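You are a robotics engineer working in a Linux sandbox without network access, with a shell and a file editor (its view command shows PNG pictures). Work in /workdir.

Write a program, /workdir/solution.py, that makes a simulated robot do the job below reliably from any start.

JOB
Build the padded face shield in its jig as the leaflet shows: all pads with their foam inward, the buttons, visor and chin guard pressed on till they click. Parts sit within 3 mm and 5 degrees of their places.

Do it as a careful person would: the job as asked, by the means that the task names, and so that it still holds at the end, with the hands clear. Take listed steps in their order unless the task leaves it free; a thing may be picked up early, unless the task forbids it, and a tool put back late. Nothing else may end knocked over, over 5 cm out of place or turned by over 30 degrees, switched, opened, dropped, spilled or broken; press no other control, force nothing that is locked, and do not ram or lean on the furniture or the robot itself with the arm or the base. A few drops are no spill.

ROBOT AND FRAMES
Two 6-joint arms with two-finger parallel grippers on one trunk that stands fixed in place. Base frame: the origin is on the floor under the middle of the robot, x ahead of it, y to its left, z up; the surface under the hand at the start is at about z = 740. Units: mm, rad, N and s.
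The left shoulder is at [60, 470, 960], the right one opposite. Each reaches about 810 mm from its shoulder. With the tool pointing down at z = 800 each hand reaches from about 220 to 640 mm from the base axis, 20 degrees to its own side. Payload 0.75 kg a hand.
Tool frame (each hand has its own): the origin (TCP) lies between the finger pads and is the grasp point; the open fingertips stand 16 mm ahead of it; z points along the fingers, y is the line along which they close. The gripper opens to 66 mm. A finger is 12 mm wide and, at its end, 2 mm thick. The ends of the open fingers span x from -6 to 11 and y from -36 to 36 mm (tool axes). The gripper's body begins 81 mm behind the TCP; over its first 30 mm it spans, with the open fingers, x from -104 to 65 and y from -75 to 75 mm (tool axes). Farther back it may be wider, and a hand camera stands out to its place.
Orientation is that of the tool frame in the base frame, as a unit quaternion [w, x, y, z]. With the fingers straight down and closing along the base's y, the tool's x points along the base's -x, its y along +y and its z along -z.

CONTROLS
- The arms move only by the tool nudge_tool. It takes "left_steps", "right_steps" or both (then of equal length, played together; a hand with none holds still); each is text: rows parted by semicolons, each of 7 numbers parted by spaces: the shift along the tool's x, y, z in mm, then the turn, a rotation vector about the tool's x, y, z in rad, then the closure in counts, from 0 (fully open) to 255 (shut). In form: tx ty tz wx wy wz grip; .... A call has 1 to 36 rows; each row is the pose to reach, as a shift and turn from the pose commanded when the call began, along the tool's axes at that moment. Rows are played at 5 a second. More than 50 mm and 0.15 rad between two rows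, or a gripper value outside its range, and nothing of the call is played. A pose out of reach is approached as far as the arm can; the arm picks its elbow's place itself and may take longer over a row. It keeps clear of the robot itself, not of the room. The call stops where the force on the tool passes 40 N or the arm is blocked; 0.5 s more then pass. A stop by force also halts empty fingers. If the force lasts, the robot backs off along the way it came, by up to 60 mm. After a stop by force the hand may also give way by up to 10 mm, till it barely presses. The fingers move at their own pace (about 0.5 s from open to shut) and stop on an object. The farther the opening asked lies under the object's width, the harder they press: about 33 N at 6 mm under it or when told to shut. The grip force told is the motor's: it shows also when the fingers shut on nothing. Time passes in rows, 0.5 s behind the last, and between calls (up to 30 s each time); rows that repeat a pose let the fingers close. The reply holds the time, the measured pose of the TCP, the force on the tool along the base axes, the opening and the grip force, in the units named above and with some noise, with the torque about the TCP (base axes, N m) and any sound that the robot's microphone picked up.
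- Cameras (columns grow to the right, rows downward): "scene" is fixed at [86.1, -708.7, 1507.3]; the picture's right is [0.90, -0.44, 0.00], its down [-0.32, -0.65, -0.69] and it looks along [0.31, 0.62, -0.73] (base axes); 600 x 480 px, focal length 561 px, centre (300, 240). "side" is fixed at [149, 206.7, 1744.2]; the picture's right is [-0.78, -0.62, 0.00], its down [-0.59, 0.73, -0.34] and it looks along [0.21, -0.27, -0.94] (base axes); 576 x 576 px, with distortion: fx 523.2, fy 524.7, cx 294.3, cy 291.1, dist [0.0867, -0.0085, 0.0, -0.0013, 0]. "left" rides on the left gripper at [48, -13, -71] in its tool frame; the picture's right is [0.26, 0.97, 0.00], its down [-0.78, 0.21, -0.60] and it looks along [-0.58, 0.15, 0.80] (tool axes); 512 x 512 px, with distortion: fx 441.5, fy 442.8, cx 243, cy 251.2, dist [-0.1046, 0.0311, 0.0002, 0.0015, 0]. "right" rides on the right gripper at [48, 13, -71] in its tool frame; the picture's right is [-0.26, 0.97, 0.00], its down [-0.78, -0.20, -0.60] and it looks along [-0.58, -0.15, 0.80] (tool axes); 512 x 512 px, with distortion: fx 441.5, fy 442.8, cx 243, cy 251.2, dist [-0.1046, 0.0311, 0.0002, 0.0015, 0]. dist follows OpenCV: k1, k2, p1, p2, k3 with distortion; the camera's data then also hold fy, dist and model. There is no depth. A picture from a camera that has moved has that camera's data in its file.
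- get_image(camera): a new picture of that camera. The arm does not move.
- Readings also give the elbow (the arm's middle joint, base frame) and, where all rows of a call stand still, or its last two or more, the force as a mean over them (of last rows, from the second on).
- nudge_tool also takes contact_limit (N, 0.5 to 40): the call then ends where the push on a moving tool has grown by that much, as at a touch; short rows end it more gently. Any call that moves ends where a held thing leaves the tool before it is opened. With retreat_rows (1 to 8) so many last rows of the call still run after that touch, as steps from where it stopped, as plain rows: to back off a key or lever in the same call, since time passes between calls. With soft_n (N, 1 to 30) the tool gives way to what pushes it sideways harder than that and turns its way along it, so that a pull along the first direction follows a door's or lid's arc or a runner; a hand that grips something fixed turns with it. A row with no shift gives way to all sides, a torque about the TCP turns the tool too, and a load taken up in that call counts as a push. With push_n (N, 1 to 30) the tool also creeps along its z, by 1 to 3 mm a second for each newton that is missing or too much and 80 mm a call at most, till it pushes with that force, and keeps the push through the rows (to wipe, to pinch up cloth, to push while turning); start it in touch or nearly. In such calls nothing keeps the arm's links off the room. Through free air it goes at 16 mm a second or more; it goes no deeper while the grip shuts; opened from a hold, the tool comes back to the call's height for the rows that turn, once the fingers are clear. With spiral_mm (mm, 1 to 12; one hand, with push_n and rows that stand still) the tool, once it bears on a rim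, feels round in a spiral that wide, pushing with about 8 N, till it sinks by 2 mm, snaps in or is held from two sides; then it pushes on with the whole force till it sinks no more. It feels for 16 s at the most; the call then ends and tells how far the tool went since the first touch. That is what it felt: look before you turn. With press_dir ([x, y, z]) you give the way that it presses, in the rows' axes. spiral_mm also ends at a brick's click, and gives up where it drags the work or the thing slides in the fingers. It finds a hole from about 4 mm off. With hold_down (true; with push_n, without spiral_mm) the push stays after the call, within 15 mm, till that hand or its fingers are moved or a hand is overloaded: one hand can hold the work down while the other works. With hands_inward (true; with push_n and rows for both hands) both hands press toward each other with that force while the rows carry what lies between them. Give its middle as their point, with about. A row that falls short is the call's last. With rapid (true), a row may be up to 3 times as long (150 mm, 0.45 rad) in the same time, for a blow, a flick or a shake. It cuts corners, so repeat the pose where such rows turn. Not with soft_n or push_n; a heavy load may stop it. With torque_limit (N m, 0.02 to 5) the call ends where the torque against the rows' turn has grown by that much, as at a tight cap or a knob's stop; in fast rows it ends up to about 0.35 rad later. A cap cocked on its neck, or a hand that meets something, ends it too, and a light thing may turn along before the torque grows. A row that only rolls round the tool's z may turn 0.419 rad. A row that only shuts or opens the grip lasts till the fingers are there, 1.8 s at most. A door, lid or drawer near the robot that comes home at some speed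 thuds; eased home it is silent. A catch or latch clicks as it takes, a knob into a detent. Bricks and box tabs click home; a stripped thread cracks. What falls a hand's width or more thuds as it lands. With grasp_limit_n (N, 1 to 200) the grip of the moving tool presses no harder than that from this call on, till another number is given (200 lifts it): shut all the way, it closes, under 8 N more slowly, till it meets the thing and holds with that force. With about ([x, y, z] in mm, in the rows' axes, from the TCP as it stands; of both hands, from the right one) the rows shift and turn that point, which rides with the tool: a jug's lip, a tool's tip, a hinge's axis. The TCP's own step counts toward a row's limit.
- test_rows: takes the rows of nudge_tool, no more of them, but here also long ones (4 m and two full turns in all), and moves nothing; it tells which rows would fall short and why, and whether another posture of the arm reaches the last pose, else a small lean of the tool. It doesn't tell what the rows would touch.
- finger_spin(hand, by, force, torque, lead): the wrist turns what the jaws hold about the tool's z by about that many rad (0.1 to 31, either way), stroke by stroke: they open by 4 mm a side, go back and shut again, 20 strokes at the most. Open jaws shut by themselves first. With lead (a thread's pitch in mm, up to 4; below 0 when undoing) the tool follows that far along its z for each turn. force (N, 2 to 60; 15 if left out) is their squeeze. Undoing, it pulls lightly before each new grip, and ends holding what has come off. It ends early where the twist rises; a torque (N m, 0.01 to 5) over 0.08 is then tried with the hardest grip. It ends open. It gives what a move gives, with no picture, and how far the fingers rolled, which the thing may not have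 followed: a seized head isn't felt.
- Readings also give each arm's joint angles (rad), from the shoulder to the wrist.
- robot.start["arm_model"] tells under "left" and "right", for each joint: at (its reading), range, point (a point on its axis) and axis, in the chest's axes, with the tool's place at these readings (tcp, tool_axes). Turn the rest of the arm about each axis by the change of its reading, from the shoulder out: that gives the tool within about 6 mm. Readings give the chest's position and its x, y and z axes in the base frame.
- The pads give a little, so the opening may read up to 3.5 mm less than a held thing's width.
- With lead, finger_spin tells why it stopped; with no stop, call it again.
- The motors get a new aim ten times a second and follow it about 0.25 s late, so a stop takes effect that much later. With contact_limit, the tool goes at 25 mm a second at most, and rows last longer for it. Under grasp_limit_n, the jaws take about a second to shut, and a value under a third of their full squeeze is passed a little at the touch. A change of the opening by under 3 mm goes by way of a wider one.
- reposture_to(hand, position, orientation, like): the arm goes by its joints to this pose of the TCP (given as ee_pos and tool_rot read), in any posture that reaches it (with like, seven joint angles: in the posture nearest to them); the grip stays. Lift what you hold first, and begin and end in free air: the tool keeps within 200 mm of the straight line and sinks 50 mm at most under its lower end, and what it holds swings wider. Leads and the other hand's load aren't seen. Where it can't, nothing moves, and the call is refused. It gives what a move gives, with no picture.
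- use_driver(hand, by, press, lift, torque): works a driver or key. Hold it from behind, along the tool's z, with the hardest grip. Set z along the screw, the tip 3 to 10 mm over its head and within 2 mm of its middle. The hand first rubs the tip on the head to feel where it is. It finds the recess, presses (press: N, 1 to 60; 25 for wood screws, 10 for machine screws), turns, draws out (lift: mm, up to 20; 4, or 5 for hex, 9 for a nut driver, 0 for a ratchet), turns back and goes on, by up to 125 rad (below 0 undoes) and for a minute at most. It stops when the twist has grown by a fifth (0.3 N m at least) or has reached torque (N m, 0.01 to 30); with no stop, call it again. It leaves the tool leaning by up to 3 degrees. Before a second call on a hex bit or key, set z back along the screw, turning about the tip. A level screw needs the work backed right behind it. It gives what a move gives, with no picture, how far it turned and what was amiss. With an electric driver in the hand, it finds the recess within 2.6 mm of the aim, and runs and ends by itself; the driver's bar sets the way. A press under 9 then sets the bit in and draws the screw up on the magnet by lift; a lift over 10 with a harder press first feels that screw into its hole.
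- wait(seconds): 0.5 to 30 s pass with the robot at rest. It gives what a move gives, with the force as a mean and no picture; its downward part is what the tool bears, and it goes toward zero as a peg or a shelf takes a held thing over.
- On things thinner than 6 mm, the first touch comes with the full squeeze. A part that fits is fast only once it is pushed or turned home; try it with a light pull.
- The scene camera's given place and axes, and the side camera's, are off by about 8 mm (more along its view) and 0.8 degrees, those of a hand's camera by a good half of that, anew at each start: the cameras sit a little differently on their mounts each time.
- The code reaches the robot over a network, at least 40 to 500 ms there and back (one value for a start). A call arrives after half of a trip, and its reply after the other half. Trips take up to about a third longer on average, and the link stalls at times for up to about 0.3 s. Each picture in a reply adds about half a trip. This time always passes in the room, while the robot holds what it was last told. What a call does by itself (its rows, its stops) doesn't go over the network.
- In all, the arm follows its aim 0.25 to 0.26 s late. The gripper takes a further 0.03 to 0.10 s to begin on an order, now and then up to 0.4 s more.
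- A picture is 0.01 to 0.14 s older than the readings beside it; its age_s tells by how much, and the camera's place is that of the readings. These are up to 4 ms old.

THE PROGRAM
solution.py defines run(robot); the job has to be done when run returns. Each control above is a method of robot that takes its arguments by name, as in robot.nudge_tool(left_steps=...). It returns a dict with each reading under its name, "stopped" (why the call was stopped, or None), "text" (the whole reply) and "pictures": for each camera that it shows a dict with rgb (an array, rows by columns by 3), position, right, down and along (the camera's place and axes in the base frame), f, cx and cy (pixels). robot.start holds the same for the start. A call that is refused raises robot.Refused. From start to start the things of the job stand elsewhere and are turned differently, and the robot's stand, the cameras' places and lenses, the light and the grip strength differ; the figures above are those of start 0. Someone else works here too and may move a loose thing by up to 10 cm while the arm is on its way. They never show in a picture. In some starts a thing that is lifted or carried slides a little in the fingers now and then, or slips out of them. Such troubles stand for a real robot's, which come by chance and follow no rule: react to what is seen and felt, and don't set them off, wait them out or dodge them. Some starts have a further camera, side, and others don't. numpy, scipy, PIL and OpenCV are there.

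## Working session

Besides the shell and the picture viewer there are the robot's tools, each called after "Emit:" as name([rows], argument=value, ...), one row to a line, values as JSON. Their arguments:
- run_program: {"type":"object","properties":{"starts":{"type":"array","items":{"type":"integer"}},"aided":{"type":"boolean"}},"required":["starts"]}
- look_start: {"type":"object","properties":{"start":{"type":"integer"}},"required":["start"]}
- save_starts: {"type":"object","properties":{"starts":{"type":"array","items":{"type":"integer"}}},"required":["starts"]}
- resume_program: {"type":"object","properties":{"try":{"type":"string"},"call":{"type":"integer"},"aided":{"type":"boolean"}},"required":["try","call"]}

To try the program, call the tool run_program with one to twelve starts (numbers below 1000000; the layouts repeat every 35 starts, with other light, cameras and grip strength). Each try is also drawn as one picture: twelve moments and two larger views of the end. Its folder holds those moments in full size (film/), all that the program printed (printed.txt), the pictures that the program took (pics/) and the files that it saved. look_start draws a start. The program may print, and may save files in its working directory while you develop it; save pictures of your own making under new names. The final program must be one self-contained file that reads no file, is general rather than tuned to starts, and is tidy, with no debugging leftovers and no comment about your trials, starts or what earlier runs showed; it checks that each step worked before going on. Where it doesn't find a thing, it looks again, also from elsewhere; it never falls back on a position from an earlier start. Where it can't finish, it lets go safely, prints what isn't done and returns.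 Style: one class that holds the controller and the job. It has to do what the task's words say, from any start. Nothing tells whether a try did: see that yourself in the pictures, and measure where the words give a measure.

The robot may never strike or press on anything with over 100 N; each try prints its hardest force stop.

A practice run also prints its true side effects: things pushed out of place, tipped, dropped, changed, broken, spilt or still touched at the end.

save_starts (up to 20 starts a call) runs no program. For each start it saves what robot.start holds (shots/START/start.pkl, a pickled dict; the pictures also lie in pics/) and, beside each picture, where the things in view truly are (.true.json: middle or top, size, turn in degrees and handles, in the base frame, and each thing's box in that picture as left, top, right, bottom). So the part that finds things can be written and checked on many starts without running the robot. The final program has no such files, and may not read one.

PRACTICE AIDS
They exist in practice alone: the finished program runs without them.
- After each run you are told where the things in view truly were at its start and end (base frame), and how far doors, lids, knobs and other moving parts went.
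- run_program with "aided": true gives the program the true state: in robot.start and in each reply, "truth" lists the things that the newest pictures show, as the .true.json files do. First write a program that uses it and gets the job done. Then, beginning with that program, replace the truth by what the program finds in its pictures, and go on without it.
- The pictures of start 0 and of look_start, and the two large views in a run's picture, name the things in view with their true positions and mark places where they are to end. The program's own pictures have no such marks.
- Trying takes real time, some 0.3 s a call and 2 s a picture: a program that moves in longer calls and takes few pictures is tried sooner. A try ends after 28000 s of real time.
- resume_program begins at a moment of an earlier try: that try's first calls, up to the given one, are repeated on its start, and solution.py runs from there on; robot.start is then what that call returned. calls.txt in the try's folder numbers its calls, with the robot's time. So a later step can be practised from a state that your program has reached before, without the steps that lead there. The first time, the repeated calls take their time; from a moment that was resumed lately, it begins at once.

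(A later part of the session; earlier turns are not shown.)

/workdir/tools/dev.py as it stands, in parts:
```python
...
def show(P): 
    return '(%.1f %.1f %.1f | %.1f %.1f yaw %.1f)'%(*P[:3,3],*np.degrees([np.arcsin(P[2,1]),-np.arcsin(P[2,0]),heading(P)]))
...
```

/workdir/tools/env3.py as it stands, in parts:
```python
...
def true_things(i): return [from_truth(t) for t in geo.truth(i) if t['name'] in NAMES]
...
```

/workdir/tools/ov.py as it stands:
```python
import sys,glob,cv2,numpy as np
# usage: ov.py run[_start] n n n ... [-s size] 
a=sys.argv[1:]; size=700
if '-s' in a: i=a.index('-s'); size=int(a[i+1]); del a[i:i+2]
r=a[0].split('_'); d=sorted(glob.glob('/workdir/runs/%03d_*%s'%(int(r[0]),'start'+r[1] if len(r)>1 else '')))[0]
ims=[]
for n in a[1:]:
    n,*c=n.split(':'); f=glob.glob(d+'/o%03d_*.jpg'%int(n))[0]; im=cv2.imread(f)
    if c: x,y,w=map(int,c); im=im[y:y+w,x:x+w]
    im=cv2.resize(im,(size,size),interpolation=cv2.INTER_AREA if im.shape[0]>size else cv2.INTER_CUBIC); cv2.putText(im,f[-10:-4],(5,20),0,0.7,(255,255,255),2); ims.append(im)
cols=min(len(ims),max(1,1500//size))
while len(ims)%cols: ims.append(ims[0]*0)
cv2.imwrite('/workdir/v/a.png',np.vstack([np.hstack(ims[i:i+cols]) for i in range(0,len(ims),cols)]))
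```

```bash
cd /workdir && cat tools/t.sh tools/sb.sh; tools/t.sh 028_start11 | awk '/===== visor/{f=1} f' | head -120
```

```text
#!/bin/bash
# short trace: t.sh RUN_start [grep -v extra]
f=$(ls -d /workdir/runs/$1* | head -1)/trace.txt
grep -v -E "^ pic|^     [a-z(].* (ok |BAD)|^   settle|push [0-9]|hover  |gate  |rub  ${2:+|$2}" $f | cut -c1-170
#!/bin/bash
# setbacks of a run, with the last pick before each
for d in /workdir/runs/$1_start${2:-*}; do echo "== ${d##*_}"; awk '/=====/{p=$1" "$3" "$4" "$5} /^Setback|Traceback/{s=p" -> "substr($0,10,70); if(s!=o){if(n>1)print "      x"n; print "  "s; n=0} o=s; n++} END{if(n>1)print "      x"n}' $d/trace.txt; done
   #547 ===== visor right cost 2.7 w 1.5 lean 28 cant 0 [ 643. -296.]
   #560 picked [ 0.6 -0.   0.6] gap 1.2
   #580 ===== visor left cost 3.5 w 1.5 lean 28 cant 0 [ 311. -160.]
   #592 picked [ 2.3 -0.  -0.9] gap 0.4
      lineup   #594 (-228.0 -182.2 19.5 | -0.2 0.6 yaw 2.0) doubt 1.00 sdz 0.6 F [ 0.1  0.4 -8.5] gap 0.4
   #603 refind visor right False 
      pressed  #630 (-0.9 3.5 8.2 | -0.6 0.7 yaw 0.9) doubt 0.97 sdz 0.7 F [ 2.9 -2.  25.5] gap 0.4
   #634 refind visor left True (5.1 5.4 -12.8 | 0.5 4.8 yaw 9.4)
   #635 refind visor right True (-5.2 16.6 4.8 | 2.1 0.1 yaw 3.9)
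      end5     #642 (-4.0 23.8 1.1 | 2.4 5.8 yaw 14.2) doubt 0.21 sdz 0.2
Setback: the visor is not home.
   #648 ===== visor left cost 4.0 w 1.5 lean 35 cant 0 [546.  40.]
   #656 picked [ 1.8 -0.  -1.1] gap 0.0
      lineup   #658 (-3.4 27.1 28.2 | 2.8 5.2 yaw 14.1) doubt 5.95 sdz 2.0 F [ 2.7 -2.8 -8.2] gap 0.0
Setback: the visor cannot be lined up.
   #680 refind visor left False 
   #694 ===== visor left cost 4.8 w 1.5 lean 14 cant 0 [611. 141.]
   #703 picked [2.3 0.  0.7] gap 0.0
      lineup   #705 (68.4 132.2 17.1 | 0.3 0.4 yaw 32.2) doubt 0.86 sdz 0.8 F [ 0.6 -0.1 -7.5] gap 0.0
Setback: the visor cannot be lined up.
   #746 ===== visor left cost 4.2 w 1.5 lean 35 cant 0 [609. 140.]
   #756 picked [ 1.1  0.  -0.4] gap 0.8
      lineup   #758 (64.1 130.4 18.8 | 0.2 -0.1 yaw 30.5) doubt 6.21 sdz 1.4 F [ 0.4  0.4 -7.9] gap 0.8
Setback: the visor cannot be lined up.
   #783 refind visor left False 
   #797 ===== visor left cost 4.1 w 1.5 lean 21 cant 0 [610. 141.]
   #807 picked [0.8 0.  0.1] gap 0.0
      lineup   #809 (66.6 130.9 19.2 | 0.4 -0.8 yaw 28.7) doubt 1.39 sdz 0.8 F [ 2.7 -1.3 -7.3] gap 0.0
   #818 refind visor right False 
   #824 refind visor right False 
      pressed  #852 (0.3 6.9 7.8 | -0.2 0.4 yaw 1.3) doubt 1.22 sdz 0.8 F [-12.6  11.3  23.6] gap 0.4
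      end5     #866 (-3.8 7.9 1.0 | 1.9 5.8 yaw 1.4) doubt 0.55 sdz 0.3
Setback: the visor is not home.
   #871 ===== visor left cost 4.1 w 1.5 lean 35 cant 0 [548.  28.]
   #883 picked [1.8 0.  0.5] gap 0.0
      lineup   #885 (-6.9 9.6 29.3 | 2.0 6.7 yaw 0.7) doubt 6.25 sdz 2.1 F [ 1.  -0.3 -7.3] gap 0.0
Setback: the visor cannot be lined up.
   #910 refind visor left False 
   #923 ===== visor left cost 4.4 w 1.5 lean 35 cant 0 [602. 142.]
   #931 picked [ 0.8  0.  -0.9] gap 0.8
      lineup   #933 (54.3 129.7 18.6 | -0.3 0.3 yaw 25.8) doubt 6.21 sdz 1.4 F [-1.2  0.5 -7.5] gap 0.8
Setback: the visor cannot be lined up.
   #950 refind visor left False 
   #964 ===== visor left cost 3.5 w 1.5 lean 28 cant 0 [610. 141.]
   #973 picked [2.3 0.  1.3] gap 0.0
      lineup   #975 (62.8 131.5 19.8 | 0.2 -0.4 yaw 30.8) doubt 6.40 sdz 2.3 F [ 0.5 -0.3 -7.6] gap 0.0
   #979 refind visor right False 
Setback: the visor cannot be lined up.
   #997 refind visor left False 
Not fitted: visor, chin guard.
```

```bash
cd /workdir && awk '/#547 =====/{f=1} /#648 =====/{exit} f' runs/028_start11/trace.txt | cut -c1-170 | grep -v -E "^     (jig|strap|wide pad|temple pad|button) "
```

```text
   #547 ===== visor right cost 2.7 w 1.5 lean 28 cant 0 [ 643. -296.]
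 pic o137_r #551 (623.4 -271.4 933.6 | -0.3 -27.9 yaw 70.9) gap 22.2
     visor ok  share 0.64 n 87 surprise 1.9 [-0.1  0.8  0.1] [0.1 0.3 0.6]
     chin guard ok  share 1.00 n 69 surprise 1.7 [ 0.9 -0.4  0.8] [ 0.  -0.1 -0.1]
   settle 3 calls, left 0.92 [-0.89  0.06  0.32]
   settle 2 calls, left 0.55 [0.41 0.11 1.32]
   settle 2 calls, left 0.53 [-0.42 -0.31  0.11]
 pic o138_r #559 (623.7 -272.3 892.9 | -0.0 -27.6 yaw 71.5) gap 22.2
     visor ok  share 0.64 n 74 surprise 0.5 [-0.1 -0.2  0.1] [ 0.   0.1 -0.1]
   #560 picked [ 0.6 -0.   0.6] gap 1.2
      push 0   #561 (57.1 -319.7 20.0 | 0.0 -0.3 yaw 178.8) doubt 6.16 sdz 1.6 F [ 3.2 -0.9 -6.9] gap 1.2
 pic o139_r #562 (623.5 -272.9 924.0 | -0.0 -27.5 yaw 71.4) gap 1.2
     visor ok  share 0.64 n 43 surprise 1.2 [-2.2 -0.7  0. ] [-0.1  0.7  0.5]
     chin guard ok  share 0.83 n 20 surprise 0.2 [0.  0.5 0.2] [ 0.  -0.   0.1]
 pic o140_r #566 (330.5 -183.4 927.7 | -0.4 -27.5 yaw -107.9) gap 0.8
     visor ok  share 0.81 n 52 surprise 12.1 [ -2.8 -10.4  -2.2] [-3.9  0.9  0.5]
     frame ok  share 1.00 n 24 surprise 0.2 [ 0.3 -0.6 -0.3] [-0.1 -0.  -0. ]
     chin guard ok  share 0.99 n 148 surprise 0.6 [ 0.2 -0.   0. ] [ 0.1  0.  -0. ]
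      push 0   #567 (-229.8 -183.3 1.9 | -0.5 1.0 yaw 0.2) doubt 0.84 sdz 1.0 F [ 5.   7.2 -0.2] gap 0.8
   settle 1 calls, left 0.85 [0.27 0.65 1.05]
      gate     #567 (-229.8 -183.3 1.9 | -0.5 1.0 yaw 0.2) doubt 0.84 sdz 1.0 F [ 5.   7.2 -0.2] gap 0.8
      push 0   #568 (-229.5 -183.4 -0.9 | -0.4 0.8 yaw 0.1) doubt 0.86 sdz 1.0 F [3.8 4.8 1.3] gap 0.8
      push 0   #569 (-229.7 -183.0 -2.2 | -0.3 0.7 yaw 0.1) doubt 0.87 sdz 1.0 F [4.3 5.  1.5] gap 0.8
      push 0   #570 (-229.8 -183.3 -4.0 | -0.2 0.7 yaw 0.2) doubt 0.89 sdz 1.0 F [3.8 5.5 1.1] gap 0.8
      push 0   #571 (-229.7 -183.3 -5.2 | -0.2 0.7 yaw 0.2) doubt 0.89 sdz 1.0 F [4.9 5.3 1.3] gap 0.8
      push 0   #572 (-229.3 -182.6 -6.6 | 0.0 0.5 yaw 0.2) doubt 0.91 sdz 1.0 F [3.1 5.4 1.1] gap 0.8
      push 0   #573 (-230.5 -184.5 -10.0 | -0.4 0.8 yaw 0.2) doubt 0.92 sdz 1.0 F [-7.  -9.1  1. ] gap 0.8
      push 0   #574 (-229.0 -184.3 -9.9 | -0.2 0.6 yaw 0.1) doubt 0.92 sdz 1.0 F [6.8 7.4 8.1] gap 0.8
      push 3   #575 (-228.8 -184.4 -10.0 | -0.1 0.6 yaw 0.2) doubt 0.93 sdz 1.0 F [ 5.4  7.6 11. ] gap 0.8
      push 1   #576 (-229.1 -184.4 -8.9 | -0.0 0.6 yaw 0.1) doubt 0.93 sdz 1.0 F [-6.3 -7.1 -2.3] gap 0.8
 pic o141_r #580 (280.4 -153.6 1058.7 | 2.0 -31.0 yaw -76.1) gap 65.5
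     visor ok  share 0.57 n 164 surprise 1.3 [0.3 0.1 0.5] [-0.1  0.1  0.4]
     frame ok  share 1.00 n 82 surprise 4.4 [-0.1 -0.3 -0.3] [-0.  0.  0.]
     chin guard ok  share 1.00 n 178 surprise 0.1 [-0.  -0.1 -0. ] [0. 0. 0.]
   #580 ===== visor left cost 3.5 w 1.5 lean 28 cant 0 [ 311. -160.]
 pic o142_l #584 (312.7 -104.6 932.3 | 0.3 27.7 yaw 124.2) gap 22.6
     visor ok  share 0.63 n 43 surprise 2.5 [-0.9 -0.3 -0.3] [-0.2  0.4  0.3]
     frame ok  share 1.00 n 12 surprise 0.5 [ 0.1 -0.1  0. ] [ 0. -0. -0.]
     chin guard ok  share 0.97 n 62 surprise 0.0 [-0. -0.  0.] [0. 0. 0.]
   settle 1 calls, left 0.94 [ 0.6   0.6  -0.61]
   settle 3 calls, left 0.80 [-0.36  0.63  0.65]
   settle 2 calls, left 1.21 [-0.92  0.67  0.15]
 pic o143_l #591 (314.7 -103.5 895.1 | 0.5 27.6 yaw 125.1) gap 22.6
     visor ok  share 0.79 n 84 surprise 1.3 [ 0.7 -0.8 -0.2] [-0.1 -0.2 -0.1]
     frame BAD share 0.92 n 11 surprise 0.3 [ 0.  -0.1 -0.1] [ 0.  0. -0.]
     chin guard ok  share 1.00 n 65 surprise 0.8 [0.2 0.2 0. ] [-0. -0. -0.]
   #592 picked [ 2.3 -0.  -0.9] gap 0.4
      push 0   #593 (-226.4 -180.9 18.8 | 0.9 -0.2 yaw 1.1) doubt 6.35 sdz 2.3 F [ 0.1  0.4 -8.5] gap 0.4
 pic o144_l #594 (315.1 -102.2 924.9 | 0.8 27.1 yaw 125.0) gap 0.4
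     visor ok  share 0.84 n 62 surprise 2.4 [-1.7 -2.5  1. ] [-1.   1.   0.8]
     frame ok  share 0.95 n 37 surprise 3.0 [ 0.2 -0.2 -0.2] [-0.  -0.   0.1]
     chin guard ok  share 0.98 n 62 surprise 0.6 [0.2 0.2 0.2] [ 0. -0. -0.]
      lineup   #594 (-228.0 -182.2 19.5 | -0.2 0.6 yaw 2.0) doubt 1.00 sdz 0.6 F [ 0.1  0.4 -8.5] gap 0.4
 pic o145_l #596 (545.3 84.0 963.2 | 1.5 27.2 yaw 123.1) gap 0.4
     frame ok  share 0.87 n 13 surprise 0.1 [-0.2  0.4 -0.1] [ 0.1  0.  -0. ]
     visor ok  share 0.74 n 55 surprise 10.9 [-0.3  3.8 -2.6] [ 1.4  0.1 -0. ]
 pic o146_r #600 (516.8 -77.8 1041.1 | 0.5 -51.4 yaw 72.0) gap 65.5
     frame ok  share 0.96 n 299 surprise 0.3 [0.1 0.  0. ] [-0.   0.   0.1]
     visor ok  share 0.70 n 115 surprise 3.0 [ 1.6  0.5 -0.7] [-0.  -0.2  0.3]
     chin guard BAD share 0.69 n 9 surprise 0.2 [-0.1 -0.  -0. ] [-0. -0.  0.]
 pic o147_r #603 (521.2 -145.7 911.5 | -7.0 28.4 yaw -72.8) gap 65.5
     frame ok  share 0.85 n 259 surprise 10.3 [ 0.1 -0.4 -0.4] [-0.6  0.  -0. ]
     visor BAD share 0.34 n 57 surprise 4.7 [-0.7  0.  -0.5] [ 0.1  0.  -0.2]
     visor BAD share 0.41 n 89 surprise 3.3 [-0.8  4.1 -1.1] [-0.4  0.1  2.3]
   #603 refind visor right False 
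 pic o148_r #606 (522.4 -80.5 1050.5 | 12.8 -51.5 yaw 115.3) gap 65.5
     frame ok  share 0.94 n 270 surprise 0.3 [ 0.1  0.2 -0.1] [-0.   0.1 -0. ]
     visor ok  share 0.70 n 106 surprise 1.0 [-0.1  0.4 -0.4] [-0.1  0.1  0. ]
     chin guard BAD share 0.56 n 10 surprise 0.2 [-0.1 -0.  -0. ] [-0. -0.  0.]
      hover    #606 (1.5 0.0 63.4 | -0.2 -0.7 yaw 0.3) doubt 0.62 sdz 0.6 F [ 2.4 -2.2 -1. ] gap 0.4
      push 0   #607 (-0.1 1.4 15.9 | 0.4 -0.1 yaw -0.0) doubt 0.92 sdz 0.7 F [ 2.7 -2.7  4.6] gap 0.4
      push 0   #608 (-0.9 0.9 15.5 | 0.4 0.1 yaw -0.1) doubt 0.92 sdz 0.7 F [ 3.2 -3.4  0.2] gap 0.4
      push 0   #609 (0.2 0.5 15.9 | 0.3 -0.1 yaw 0.0) doubt 0.94 sdz 0.7 F [ 6.7 -3.8 -0.3] gap 0.4
   settle 3 calls, left 0.76 [ 0.15  0.54 -1.96]
 pic o149_l #610 (543.4 80.9 924.1 | 0.8 28.6 yaw 123.1) gap 0.4
     frame ok  share 0.82 n 23 surprise 0.2 [ 0.   0.3 -0.1] [ 0.1 -0.   0. ]
     visor ok  share 0.80 n 40 surprise 0.1 [-0.  -0.1 -0.1] [-0.  0. -0.]
 pic o150_r #611 (521.9 -81.0 1051.9 | 13.0 -51.6 yaw 115.5) gap 65.5
     frame ok  share 0.89 n 221 surprise 1.0 [-0.1  0.1  0. ] [-0.   0.  -0.1]
     visor ok  share 0.60 n 79 surprise 3.6 [-0.2 -0.1 -0.6] [ 0.1  0.3 -0. ]
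     chin guard BAD share 0.59 n 10 surprise 0.2 [-0.1 -0.  -0. ] [-0. -0.  0.]
      push 0   #612 (0.3 -0.3 15.8 | 0.3 0.1 yaw 0.2) doubt 0.63 sdz 0.5 F [10.4 -7.9  0.8] gap 0.4
      push 0   #613 (0.3 -0.2 15.7 | 0.3 0.1 yaw 0.2) doubt 0.63 sdz 0.5 F [ 6.8 -5.1 -0.6] gap 0.4
      push 0   #614 (0.3 -0.2 15.7 | 0.3 0.1 yaw 0.2) doubt 0.63 sdz 0.5 F [ 6.1 -4.7  0.1] gap 0.4
      push 0   #615 (0.4 0.1 15.7 | 0.4 0.1 yaw 0.3) doubt 0.64 sdz 0.5 F [ 6.2 -4.2  0.1] gap 0.4
      push 0   #616 (0.4 0.1 15.7 | 0.4 0.1 yaw 0.3) doubt 0.64 sdz 0.5 F [ 5.8 -3.2 -0.2] gap 0.4
   settle 5 calls, left 0.56 [ 0.35 -0.06 -0.57]
      gate     #616 (0.4 0.1 15.7 | 0.4 0.1 yaw 0.3) doubt 0.64 sdz 0.5 F [ 5.8 -3.2 -0.2] gap 0.4
      push 0   #617 (0.6 0.4 14.5 | 0.4 -0.1 yaw -0.2) doubt 0.68 sdz 0.5 F [ 4.8 -2.7  1.2] gap 0.4
      push 0   #618 (1.6 -0.2 12.7 | 0.3 -0.4 yaw -0.1) doubt 0.75 sdz 0.5 F [ 8.5 -7.   2.2] gap 0.4
      push 0   #619 (0.2 0.3 9.7 | 0.2 -0.2 yaw -0.0) doubt 0.78 sdz 0.6 F [10.3 -8.2  1.5] gap 0.4
      gate     #619 (0.2 0.3 9.7 | 0.2 -0.2 yaw -0.0) doubt 0.78 sdz 0.6 F [10.3 -8.2  1.5] gap 0.4
      push 0   #620 (0.8 0.5 8.4 | 0.2 -0.3 yaw 0.0) doubt 0.80 sdz 0.6 F [10.  -8.1  4. ] gap 0.4
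      push 0   #621 (2.3 -0.5 8.5 | -0.1 -0.6 yaw 0.1) doubt 0.83 sdz 0.6 F [ 15.  -10.6   5.5] gap 0.4
      push 3   #622 (2.7 -1.0 8.7 | -0.3 -0.7 yaw 0.3) doubt 0.86 sdz 0.6 F [11.6 -7.2  5.9] gap 0.4
      push 6   #623 (2.2 -1.0 8.8 | -0.4 -0.7 yaw 0.1) doubt 0.87 sdz 0.6 F [ 9.3 -6.3  5.9] gap 0.4
      push 9   #624 (0.8 -1.1 8.8 | -0.5 -0.5 yaw 0.2) doubt 0.89 sdz 0.6 F [ 16.1 -12.2   9.3] gap 0.4
      push 12  #625 (1.4 -0.2 8.3 | -0.4 -0.4 yaw 0.3) doubt 0.90 sdz 0.6 F [-0.5 -0.9 14. ] gap 0.4
      push 15  #626 (1.4 0.3 8.2 | -0.4 -0.2 yaw 0.6) doubt 0.91 sdz 0.6 F [ 0.4 -1.1 15.4] gap 0.4
      push 18  #627 (0.1 0.6 7.9 | -0.4 0.2 yaw 0.6) doubt 0.93 sdz 0.6 F [-0.2 -0.7 16.4] gap 0.4
      push 21  #628 (0.1 1.4 8.1 | -0.5 0.1 yaw 0.8) doubt 0.95 sdz 0.7 F [ 18.3 -13.9  19.8] gap 0.4
      push 24  #629 (-0.9 2.9 8.1 | -0.5 0.5 yaw 0.7) doubt 0.96 sdz 0.7 F [-1.4  0.5 21.1] gap 0.4
      push 27  #630 (-0.9 3.5 8.2 | -0.6 0.7 yaw 0.9) doubt 0.97 sdz 0.7 F [ 2.9 -2.  25.5] gap 0.4
      pressed  #630 (-0.9 3.5 8.2 | -0.6 0.7 yaw 0.9) doubt 0.97 sdz 0.7 F [ 2.9 -2.  25.5] gap 0.4
      push 1   #631 (-0.7 4.2 8.0 | -0.7 1.0 yaw 1.5) doubt 0.99 sdz 0.7 F [ 4.2 -2.8  0.5] gap 0.4
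 pic o151_l #634 (543.8 87.3 954.4 | -0.3 29.0 yaw 125.0) gap 10.1
     visor BAD share 0.51 n 39 surprise 29.9 [-1.1 -0.1 -6.4] [0.6 5.2 1. ]
     visor ok  share 0.89 n 96 surprise 22.3 [  5.5   5.9 -13.3] [0.3 4.8 9.4]
   #634 refind visor left True (5.1 5.4 -12.8 | 0.5 4.8 yaw 9.4)
 pic o152_r #635 (520.9 -80.2 1057.0 | 13.4 -51.7 yaw 116.1) gap 65.5
     frame ok  share 0.74 n 250 surprise 2.8 [-0.   1.1  0.1] [ 0.1 -0.  -0. ]
     visor BAD share 0.70 n 117 surprise 51.2 [-5.3 15.1  4. ] [2.  0.3 3. ]
     chin guard BAD share 0.62 n 10 surprise 0.3 [-0.2 -0.  -0. ] [-0. -0.  0.]
     visor ok  share 0.96 n 167 surprise 19.9 [-5.2 16.6  4.8] [2.1 0.1 3.9]
   #635 refind visor right True (-5.2 16.6 4.8 | 2.1 0.1 yaw 3.9)
 pic o153_l #637 (471.7 128.5 994.3 | -29.2 -32.1 yaw -150.9) gap 10.1
     frame ok  share 0.82 n 228 surprise 0.8 [-0.6  0.9 -0. ] [ 0.1  0.1 -0. ]
     visor ok  share 0.97 n 116 surprise 15.6 [-0.8 -0.9  0.4] [-0.1 -0.2 -0.6]
 pic o154_l #639 (433.7 186.6 950.5 | 3.3 12.0 yaw 105.0) gap 10.1
     frame ok  share 0.84 n 136 surprise 3.9 [-0.1  0.9  0.6] [-0.1 -0.1  0.1]
     visor ok  share 0.99 n 74 surprise 7.8 [-0.3 -0.6  0.1] [ 0.  -0.1 -0.4]
 pic o155_r #642 (519.6 -134.2 946.4 | -2.7 11.6 yaw -75.0) gap 65.5
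     frame ok  share 0.87 n 252 surprise 1.8 [ 0.2  0.2 -0.3] [-0.2  0.1 -0.1]
     visor ok  share 0.92 n 164 surprise 3.5 [-0.1  0.2  0.2] [-0.  -0.   0.2]
      end5     #642 (-4.0 23.8 1.1 | 2.4 5.8 yaw 14.2) doubt 0.21 sdz 0.2
Setback: the visor is not home.
 pic o156_l #648 (478.9 6.7 940.6 | -26.6 -31.9 yaw -59.0) gap 65.9
     visor ok  share 0.89 n 101 surprise 0.7 [-0.   0.2  0. ] [-0.1  0.  -0. ]
     frame ok  share 0.74 n 294 surprise 16.6 [0.1 0.4 0.3] [ 0.1  0.  -0. ]
```

```bash
cd /workdir && rm -f v/a.png && python3 tools/ov.py 28_11 138 140 144 146 147 150 -s 660
```

```text
(no output)
```

View /workdir/v/a.png

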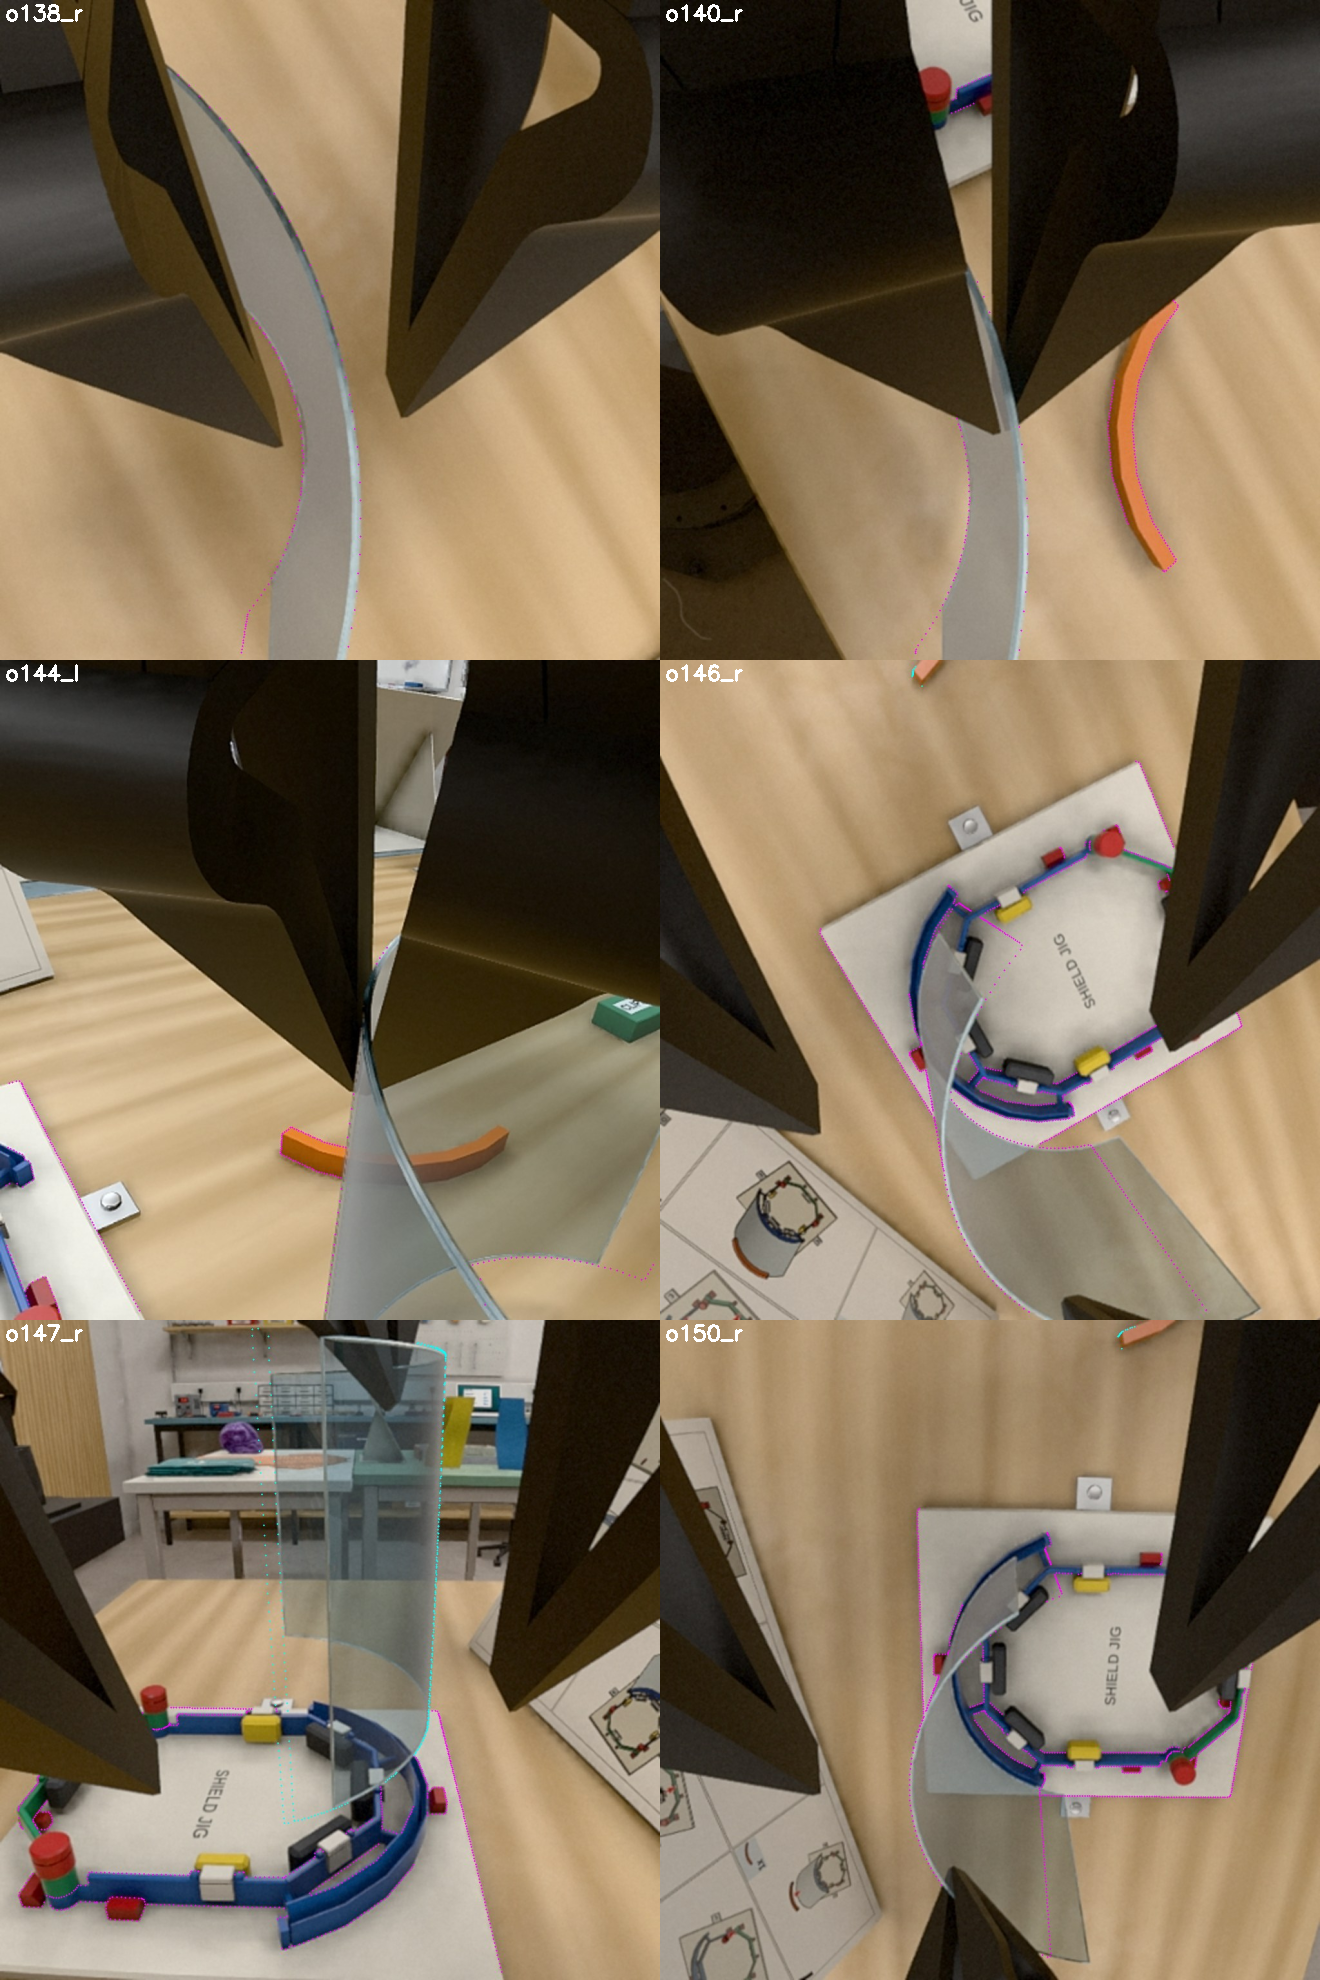

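```bash
cd /workdir && grep -n -E "^ pic|visor" runs/028_start11/trace.txt | grep -B1 -E "visor" | cut -c1-140 | head -60; for s in 3 4 5 6 7 8 9 10 11 20; do echo -n "$s: "; grep -E "^     visor" runs/028_start$s/trace.txt | awk '{printf "%s ", $4}' | cut -c1-400; echo; done
```

```text
69: pic o013_r #32 (503.2 -306.6 1115.3 | 11.7 -48.8 yaw 23.1) gap 65.9
75:   #32 new visor (622.3 -291.8 740.0 | 0.0 -0.0 yaw 177.8)
76:     visor ok  share 0.93 n 394 surprise 0.5 [-0.   0.3 -2. ] [ 0.  -0.1  0.2]
--
293: pic o047_l #156 (391.4 -45.6 810.0 | 0.2 13.9 yaw 118.5) gap 16.0
299:     visor ok  share 1.00 n 91 surprise 5.0 [0.8 0.7 0.1] [ 0.  -0.  -0.2]
--
308: pic o049_l #161 (393.7 -46.3 798.9 | 0.8 15.4 yaw 118.4) gap 16.0
314:     visor ok  share 1.00 n 93 surprise 1.5 [0.3 0.3 0.1] [ 0. -0. -0.]
--
330: pic o051_l #170 (392.8 -45.5 813.8 | 0.8 15.2 yaw 118.3) gap 16.0
336:     visor ok  share 0.99 n 105 surprise 0.7 [0.2 0.2 0.1] [ 0. -0. -0.]
--
345: pic o053_l #174 (393.6 -45.9 798.2 | 0.9 14.9 yaw 118.2) gap 16.0
351:     visor ok  share 1.00 n 88 surprise 0.5 [0.1 0.2 0.1] [ 0. -0.  0.]
--
474: pic o072_l #255 (513.5 157.5 979.7 | 14.7 -33.3 yaw -3.2) gap 65.9
479:     visor ok  share 0.57 n 26 surprise 1.3 [0.2 0.2 0.6] [ 0.1  0.1 -0. ]
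--
489: pic o074_l #260 (514.3 157.0 980.0 | 14.8 -33.4 yaw -3.2) gap 65.9
495:     visor ok  share 0.56 n 27 surprise 0.3 [0.1 0.1 0. ] [-0.  0. -0.]
--
519: pic o076_l #277 (515.1 155.7 980.8 | 14.8 -33.7 yaw -3.1) gap 65.9
524:     visor ok  share 0.57 n 29 surprise 2.7 [0.1 0.2 0.6] [ 0.   0.1 -0. ]
--
544: pic o080_r #289 (515.4 -109.5 953.2 | 13.3 -30.9 yaw 20.7) gap 65.9
546:     visor ok  share 0.93 n 53 surprise 0.7 [ 0.4  0.1 -0.2] [-0. -0. -0.]
--
575: pic o085_l #305 (437.6 105.4 823.2 | -18.5 42.8 yaw 135.6) gap 65.9
582:     visor BAD share 0.11 n 10 surprise 0.5 [0.1 0.2 0.2] [0.  0.  0.1]
--
591: pic o087_l #309 (438.6 105.2 823.5 | -18.3 42.7 yaw 135.4) gap 65.9
598:     visor BAD share 0.14 n 13 surprise 0.2 [ 0.  -0.1  0.1] [-0.  0.  0.]
--
624: pic o089_l #328 (440.3 104.2 823.3 | -18.2 42.9 yaw 135.5) gap 65.9
631:     visor BAD share 0.52 n 77 surprise 0.9 [-0.1  0.1 -0.3] [-0.  -0.   0.1]
--
644: pic o092_r #336 (464.5 -210.3 943.0 | 22.0 -14.2 yaw 142.2) gap 65.9
646:     visor ok  share 0.81 n 145 surprise 2.3 [0.2 0.4 0.1] [ 0.  -0.2 -0. ]
--
667: pic o097_l #351 (169.5 24.3 896.2 | 7.1 28.4 yaw 163.5) gap 65.9
672:     visor BAD share 0.32 n 31 surprise 0.1 [ 0.   0.1 -0.1] [-0. -0.  0.]
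--
680: pic o099_l #354 (169.7 24.6 896.3 | 7.3 28.3 yaw 163.5) gap 65.9
685:     visor BAD share 0.31 n 25 surprise 0.1 [ 0.  -0.   0.1] [0. 0. 0.]
--
710: pic o101_l #374 (170.1 27.2 893.1 | 7.7 28.3 yaw 163.3) gap 65.9
715:     visor BAD share 0.22 n 22 surprise 0.3 [-0.1 -0.2  0.2] [ 0.   0.  -0.1]
717: pic o102_r #379 (345.0 -488.6 938.7 | 20.8 -41.8 yaw 118.7) gap 65.9
718:     visor ok  share 1.00 n 14 surprise 0.1 [ 0.3 -0.4  0.1] [-0. -0.  0.]
--
866: pic o123_l #473 (468.3 88.7 861.6 | -19.0 28.7 yaw 103.2) gap 65.9
871:     visor ok  share 0.70 n 217 surprise 3.4 [ 0.8  0.4 -0.3] [-0.  -0.1 -0.2]
--
882: pic o125_l #478 (468.8 87.7 861.9 | -18.7 29.0 yaw 102.9) gap 65.9
887:     visor ok  share 0.64 n 200 surprise 0.8 [ 0.1  0.1 -0.2] [-0. -0.  0.]
--
905: pic o127_l #490 (466.8 137.3 896.6 | 7.3 28.4 yaw 73.2) gap 65.9
910:     visor ok  share 0.66 n 128 surprise 0.7 [-0.1 -0.   0.3] [0.1 0.  0.1]
--
3: 0.98 0.96 0.95 1.00 0.93 1.00 0.87 0.98 0.75 1.00 0.77 0.70 0.51 0.39 0.42 1.00 0.72 0.73 0.94 0.71 0.60 0.52 0.46 0.91 0.68 0.70 0.71 0.91 1.00 1.00 0.91 0.98 0.57 0.53 0.77 0.95 0.77 0.81 0.76 0.97 0.84 0.90 0.99 0.93 0.98 1.00 0.94 0.95 0.95 0.97 0.82 0.93 0.99 

4: 0.91 1.00 1.00 1.00 0.67 0.69 0.68 0.98 0.96 0.96 0.97 0.59 1.00 0.67 0.82 0.66 0.90 0.93 0.99 0.97 0.60 0.70 0.64 1.00 1.00 0.79 0.92 0.90 0.95 0.91 0.81 0.95 0.78 

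5: 1.00 0.94 0.93 0.97 0.96 0.96 0.96 0.95 0.93 0.96 0.99 0.00 0.09 0.49 0.96 0.98 0.98 0.97 0.95 0.90 0.69 1.00 0.93 0.97 0.93 0.97 0.97 0.97 0.92 0.82 0.78 0.83 0.76 0.71 0.87 0.61 0.73 0.91 0.84 0.93 0.91 1.00 1.00 0.96 1.00 0.99 

6: 0.96 0.85 0.83 1.00 0.91 0.97 0.94 0.87 0.96 0.93 0.86 0.94 0.79 0.94 0.75 1.00 0.61 0.67 0.57 1.00 1.00 0.95 0.95 0.75 0.72 0.71 0.88 0.86 0.91 0.80 0.98 0.99 1.00 0.85 0.89 1.00 1.00 1.00 1.00 1.00 

7: 0.90 0.75 0.82 0.82 0.81 0.82 0.80 0.98 1.00 0.85 0.89 0.58 0.86 0.98 0.77 0.58 0.79 0.90 1.00 1.00 0.98 0.98 1.00 0.72 1.00 1.00 1.00 1.00 0.82 0.96 0.94 0.96 1.00 1.00 1.00 1.00 1.00 1.00 0.92 1.00 1.00 0.98 0.25 0.98 

8: 0.99 0.96 0.87 0.85 0.76 1.00 0.51 0.69 0.59 0.96 1.00 0.76 1.00 1.00 1.00 1.00 0.88 0.85 0.85 0.89 0.70 0.78 0.93 0.88 0.71 0.75 0.76 0.82 1.00 0.78 0.77 0.95 1.00 0.87 0.83 0.92 0.97 1.00 0.73 0.97 0.44 0.98 0.98 

9: 0.99 1.00 0.45 0.61 0.64 1.00 1.00 0.76 1.00 0.34 0.40 0.29 0.84 0.70 0.76 0.88 0.82 0.70 0.50 0.81 0.92 0.00 0.73 0.85 0.94 0.88 0.94 

10: 0.98 0.98 0.98 0.92 1.00 1.00 0.95 0.97 0.95 1.00 0.99 0.93 1.00 1.00 1.00 0.87 0.77 0.95 0.92 0.96 1.00 0.99 0.44 0.40 0.66 0.77 0.75 0.83 0.60 0.89 0.93 0.96 0.86 0.89 0.82 0.97 0.70 0.64 0.36 0.96 0.93 0.96 0.59 0.54 0.55 1.00 0.97 1.00 1.00 0.99 1.00 0.97 0.99 

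11: 0.93 1.00 1.00 0.99 1.00 0.57 0.56 0.57 0.93 0.11 0.14 0.52 0.81 0.32 0.31 0.22 1.00 0.70 0.64 0.66 0.63 0.69 0.65 0.71 0.63 0.64 0.64 0.64 0.81 0.57 0.63 0.79 0.84 0.74 0.70 0.34 0.41 0.70 0.80 0.60 0.51 0.89 0.70 0.96 0.97 0.99 0.92 0.89 0.88 0.78 0.70 0.65 0.56 0.92 0.97 1.00 0.97 0.00 0.08 0.95 0.91 0.96 0.87 0.85 0.97 0.92 1.00 0.95 0.99 0.82 0.96 0.84 0.56 0.41 0.96 0.99 0.73 1.00 0.98 0.97 

20: 0.94 1.00 0.98 0.95 0.97 0.98 1.00 1.00 1.00 1.00 0.99 1.00 1.00 0.98 0.94 1.00 0.97 0.97 0.96 1.00 1.00 0.71 1.00 0.99 1.00 0.97 0.98 0.97 1.00 0.90 1.00 0.96 0.91 0.99 0.54 1.00 0.52 1.00 1.00 0.54 0.65 1.00 0.55 1.00 1.00 1.00 0.98 0.95 0.92 0.97 0.80 0.46 0.83 0.45 0.41 0.32 0.98 0.44 0.57 0.49 1.00 0.37 0.97 0.47 0.40 0.44 1.00 1.00 0.99 1.00 0.99 1.00 0.98 0.99 1.00 
```

```bash
cd /workdir && cat tools/env3.py; echo ------; cat tools/env2.py; echo -----; cat tools/rep.py; echo ----; cat tools/fz.py
```

```text
exec(open('/workdir/tools/env2.py').read())
import geo
STARTS=[0,1,3,4,6,7,10,13,21,30,31,32]
def picture(f):
    p=json.load(open(f[:-3]+'json')); p['rgb']=np.array(Image.open(f).convert('RGB')); return p
def offline(i,cls=ShieldBuilder):
    class R0: Refused=Exception; start=geo.start(i)
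    R0.start['truth']=geo.truth(i)
    b=cls(R0)
    for a in b.arms: b.find_mount(a)
    return b
def survey_pics(i,run=25):
    L=pickle.load(open(f'/workdir/runs/{run:03d}_start{i}/log.pkl','rb'))
    fs=[f for f in sorted(glob.glob(f'/workdir/runs/{run:03d}_start{i}/pics/*.png')) if 'scene' not in f and 'side' not in f]
    n0=len(fs)-len(L['pics'])
    return [(f,None if k<n0 else L['pics'][k-n0]) for k,f in enumerate(fs)]
def replay(b,f,info):
    p=picture(f); arm=b.arms['right' in f.split('/')[-1]]
    if info:
        o=b.other(arm); b.note_tool(o,forward(o.side,info['joints'][o.side>0])[1])
    b.note_tool(arm,read_eye(p)@inverse(arm.camera)); arm.view=read_view(p); return arm
def true_things(i): return [from_truth(t) for t in geo.truth(i) if t['name'] in NAMES]
def all_rays(view,step=1):
    uv=grid(np.arange(0,view.size[1],step),np.arange(0,view.size[0],step))[...,::-1].astype(float)
    xy=(uv-view.centre)/view.focal
    for _ in range(5): xy=xy+(uv-pixels(view,xy))/view.focal
    return xy
------
import sys,glob,pickle,time; sys.path.insert(0,'/workdir/tools')
_src=''.join(open(_f).read() for _f in sorted(glob.glob('/workdir/src/[a-y]*.py'))+['/workdir/tools/dev.py']); open('/tmp/all.py','w').write(_src); exec(compile(_src,'/tmp/all.py','exec'))
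from mont import mont
def load(run,st=''): return pickle.load(open(sorted(glob.glob(f'/workdir/runs/{run:03d}_*{st}'))[0]+'/log.pkl','rb'))
def jac(side,q):
    T=forward(side,q+1e-5*np.eye(7,6,-1))[1]; d=untwist(inverse(T[0])@T[1:])/1e-5; R=T[0,:3,:3]
    return np.c_[d[:,:3]@R.T/1000,d[:,3:]@R.T]
def plot(series,title='',w=500,h=380,line=False):
    """series: list of (x,y[,colour list])"""
    im=np.full((h,w,3),255,np.uint8); X=np.concatenate([s[0] for s in series]); Y=np.concatenate([s[1] for s in series])
    def ticks(a,b):
        st=10**np.floor(np.log10((b-a)/4+1e-12)); st*=[1,2,2,5,5,5,5,10,10,10][int((b-a)/4/st)-1]; return np.arange(np.ceil(a/st),b/st)*st
    x0,x1,y0,y1=X.min(),X.max()+1e-9,Y.min(),Y.max()+1e-9
    P=lambda x,y:(int(40+(x-x0)/(x1-x0)*(w-50)),int(h-20-(y-y0)/(y1-y0)*(h-40)))
    for t in ticks(x0,x1): cv2.line(im,P(t,y0),P(t,y1),(220,220,220)); cv2.putText(im,'%g'%round(t,6),(P(t,y0)[0]-8,h-5),0,0.4,(0,0,0))
    for t in ticks(y0,y1): cv2.line(im,P(x0,t),P(x1,t),(220,220,220)); cv2.putText(im,'%g'%round(t,6),(0,P(x0,t)[1]+4),0,0.4,(0,0,0))
    C=[(200,0,0),(0,0,220),(0,150,0),(0,0,0),(200,0,200),(0,160,200)]
    for k,s in enumerate(series):
        pts=[P(x,y) for x,y in zip(s[0],s[1])]
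        for i,p in enumerate(pts):
            c=C[k%6] if len(s)<3 else cv2.applyColorMap(np.uint8([[255*(s[2][i]-min(s[2]))/(max(s[2])-min(s[2])+1e-9)]]),cv2.COLORMAP_JET)[0,0].tolist()
            cv2.circle(im,p,2,c,-1)
            if line and i: cv2.line(im,pts[i-1],p,c)
    cv2.putText(im,title,(45,14),0,0.5,(0,0,0)); return im
def sheet(ims,cols,out='/workdir/v/a.png'):
    ims=list(ims)
    while len(ims)%cols: ims.append(ims[0]*0)
    cv2.imwrite(out,np.vstack([np.hstack(ims[i:i+cols]) for i in range(0,len(ims),cols)]))
import json
from PIL import Image
KINDS=part_kinds()
def body_of(n): return {'hand':HAND_SOLID,'forearm':FOREARM_SOLID}.get(n) or (KINDS[n].solid if isinstance(n,str) else fingers_solid(n[1]))
def rundir(run,st=''): return sorted(glob.glob(f'/workdir/runs/{run:03d}_*{st}'))[0]
@functools.lru_cache(maxsize=400)
def view_at(d,k):
    f=sorted((f for f in glob.glob(d+'/pics/*.png') if '/000_' not in f),key=lambda f:int(f.split('/')[-1].split('_')[0]))[k]
    p=json.load(open(f[:-3]+'json')); p['rgb']=np.array(Image.open(f).convert('RGB')); return read_view(p)
def fits(run,st=''):
    L=load(run,st); d=rundir(run,st)
    for f in L['fits']:
        if f['pic']==0: continue
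        p=L['pics'][f['pic']-1]; yield f,view_at(d,f['pic']-1-len(L['pics'])),body_of(f['name']),[(body_of(n),P) for n,P in f['others']]
def draw_fit(view,body,place,others,k=2):
    line=outline(view,body,place,others); off,seen=find_edges(view,line,2)
    im=cv2.resize(view.rgb.astype(np.uint8)[...,::-1],None,fx=k,fy=k,interpolation=cv2.INTER_CUBIC)
    for u,o,s in zip(pixels(view,line.xy),off,seen):
        cv2.circle(im,tuple(((u+0.5)*k-0.5).round().astype(int).tolist()),1,(0,0,255) if not s else (0,200,0) if abs(o)<1.2 else (255,0,255),-1)
    return im[::-1,::-1]
-----
"""replay(run, start, call, where): runs that try's own solution.py on its logged replies; gives the builder and the module's names"""
import sys,glob,pickle,json,os,io,contextlib,numpy as np
from PIL import Image
sys.path.insert(0,'/workdir/tools'); import geo
class Halt(BaseException): pass
def pic(f):
    p=json.load(open(f[:-3]+'json')); p['rgb']=np.array(Image.open(f).convert('RGB')); return p
class Replay:
    Refused=type('Refused',(Exception,),{})
    def __init__(s,d,stop):
        s.d=d; P=pickle.load(open(d+'/log.pkl','rb')); s.log=P['log']; s.n=0; s.stop=stop
        s.start=dict(P.get('start') or geo.start(int(d.split('start')[-1])))
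        s.start['pictures']={h:pic(d+f'/pics/000_{h}.png') for h in ('left','right','scene')}
        s.files=sorted((f for f in glob.glob(d+'/pics/*.png') if '/000_' not in f),key=lambda f:int(f.split('/')[-1].split('_')[0])); s.k=0
    def __getattr__(s,name):
        def call(**kw):
            if s.n>=s.stop: raise Halt
            k,a,o=s.log[s.n]; assert k==name,(s.n,k,name); s.n+=1; o=dict(o)
            if k=='get_image': o['pictures']={a['camera']:pic(s.files[s.k])}; s.k+=1
            return o
        return call
def replay(run,start,call,method=None):
    d=glob.glob('/workdir/runs/%03d_start%s'%(run,start))[0]; G={}
    exec(compile(open(d+'/solution.py').read(),d+'/solution.py','exec'),G); G['Dev'].flush=lambda s:None
    r=Replay(d,call+(method is not None)*999)
    if method:
        old=getattr(G['Dev'],method)
        def hook(s,*a,**kw):
            if r.n>=call: s.args=a; setattr(G['Dev'],method,old); raise Halt
            return old(s,*a,**kw)
        setattr(G['Dev'],method,hook)
    with contextlib.redirect_stdout(io.StringIO()):
        b=G['Dev'](r)
        try: b.build()
        except Halt: pass
    return b,G
def freeze(b,G,name):
    """state of a builder, to be thawed into the present code"""
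    st={k:v for k,v in b.__dict__.items() if k not in ('robot','fits','marks','steps','pics','cur')}
    pickle.dump(st,open(f'/tmp/{name}.pkl','wb'))
def thaw(cls,name):
    b=cls.__new__(cls); b.__dict__.update(pickle.load(open(f'/tmp/{name}.pkl','rb'))); return b
----
exec(open('/workdir/tools/rep.py').read())
import sys
run,st,call,meth,name=int(sys.argv[1]),sys.argv[2],int(sys.argv[3]),sys.argv[4],sys.argv[5]
b,G=replay(run,st,call,meth); freeze(b,G,name)
```

```bash
cd /workdir && rm -f v/a.png && python3 tools/ov.py 28_11 13 47 72 80 123 136 -s 660; python3 - <<'E'
exec(open('/workdir/tools/env3.py').read())
for n,P in true_things(11):
    if n=='visor': print(show(P))
E
```

```text
(622.7 -303.0 740.0 | 0.0 -0.0 yaw -171.0)
```

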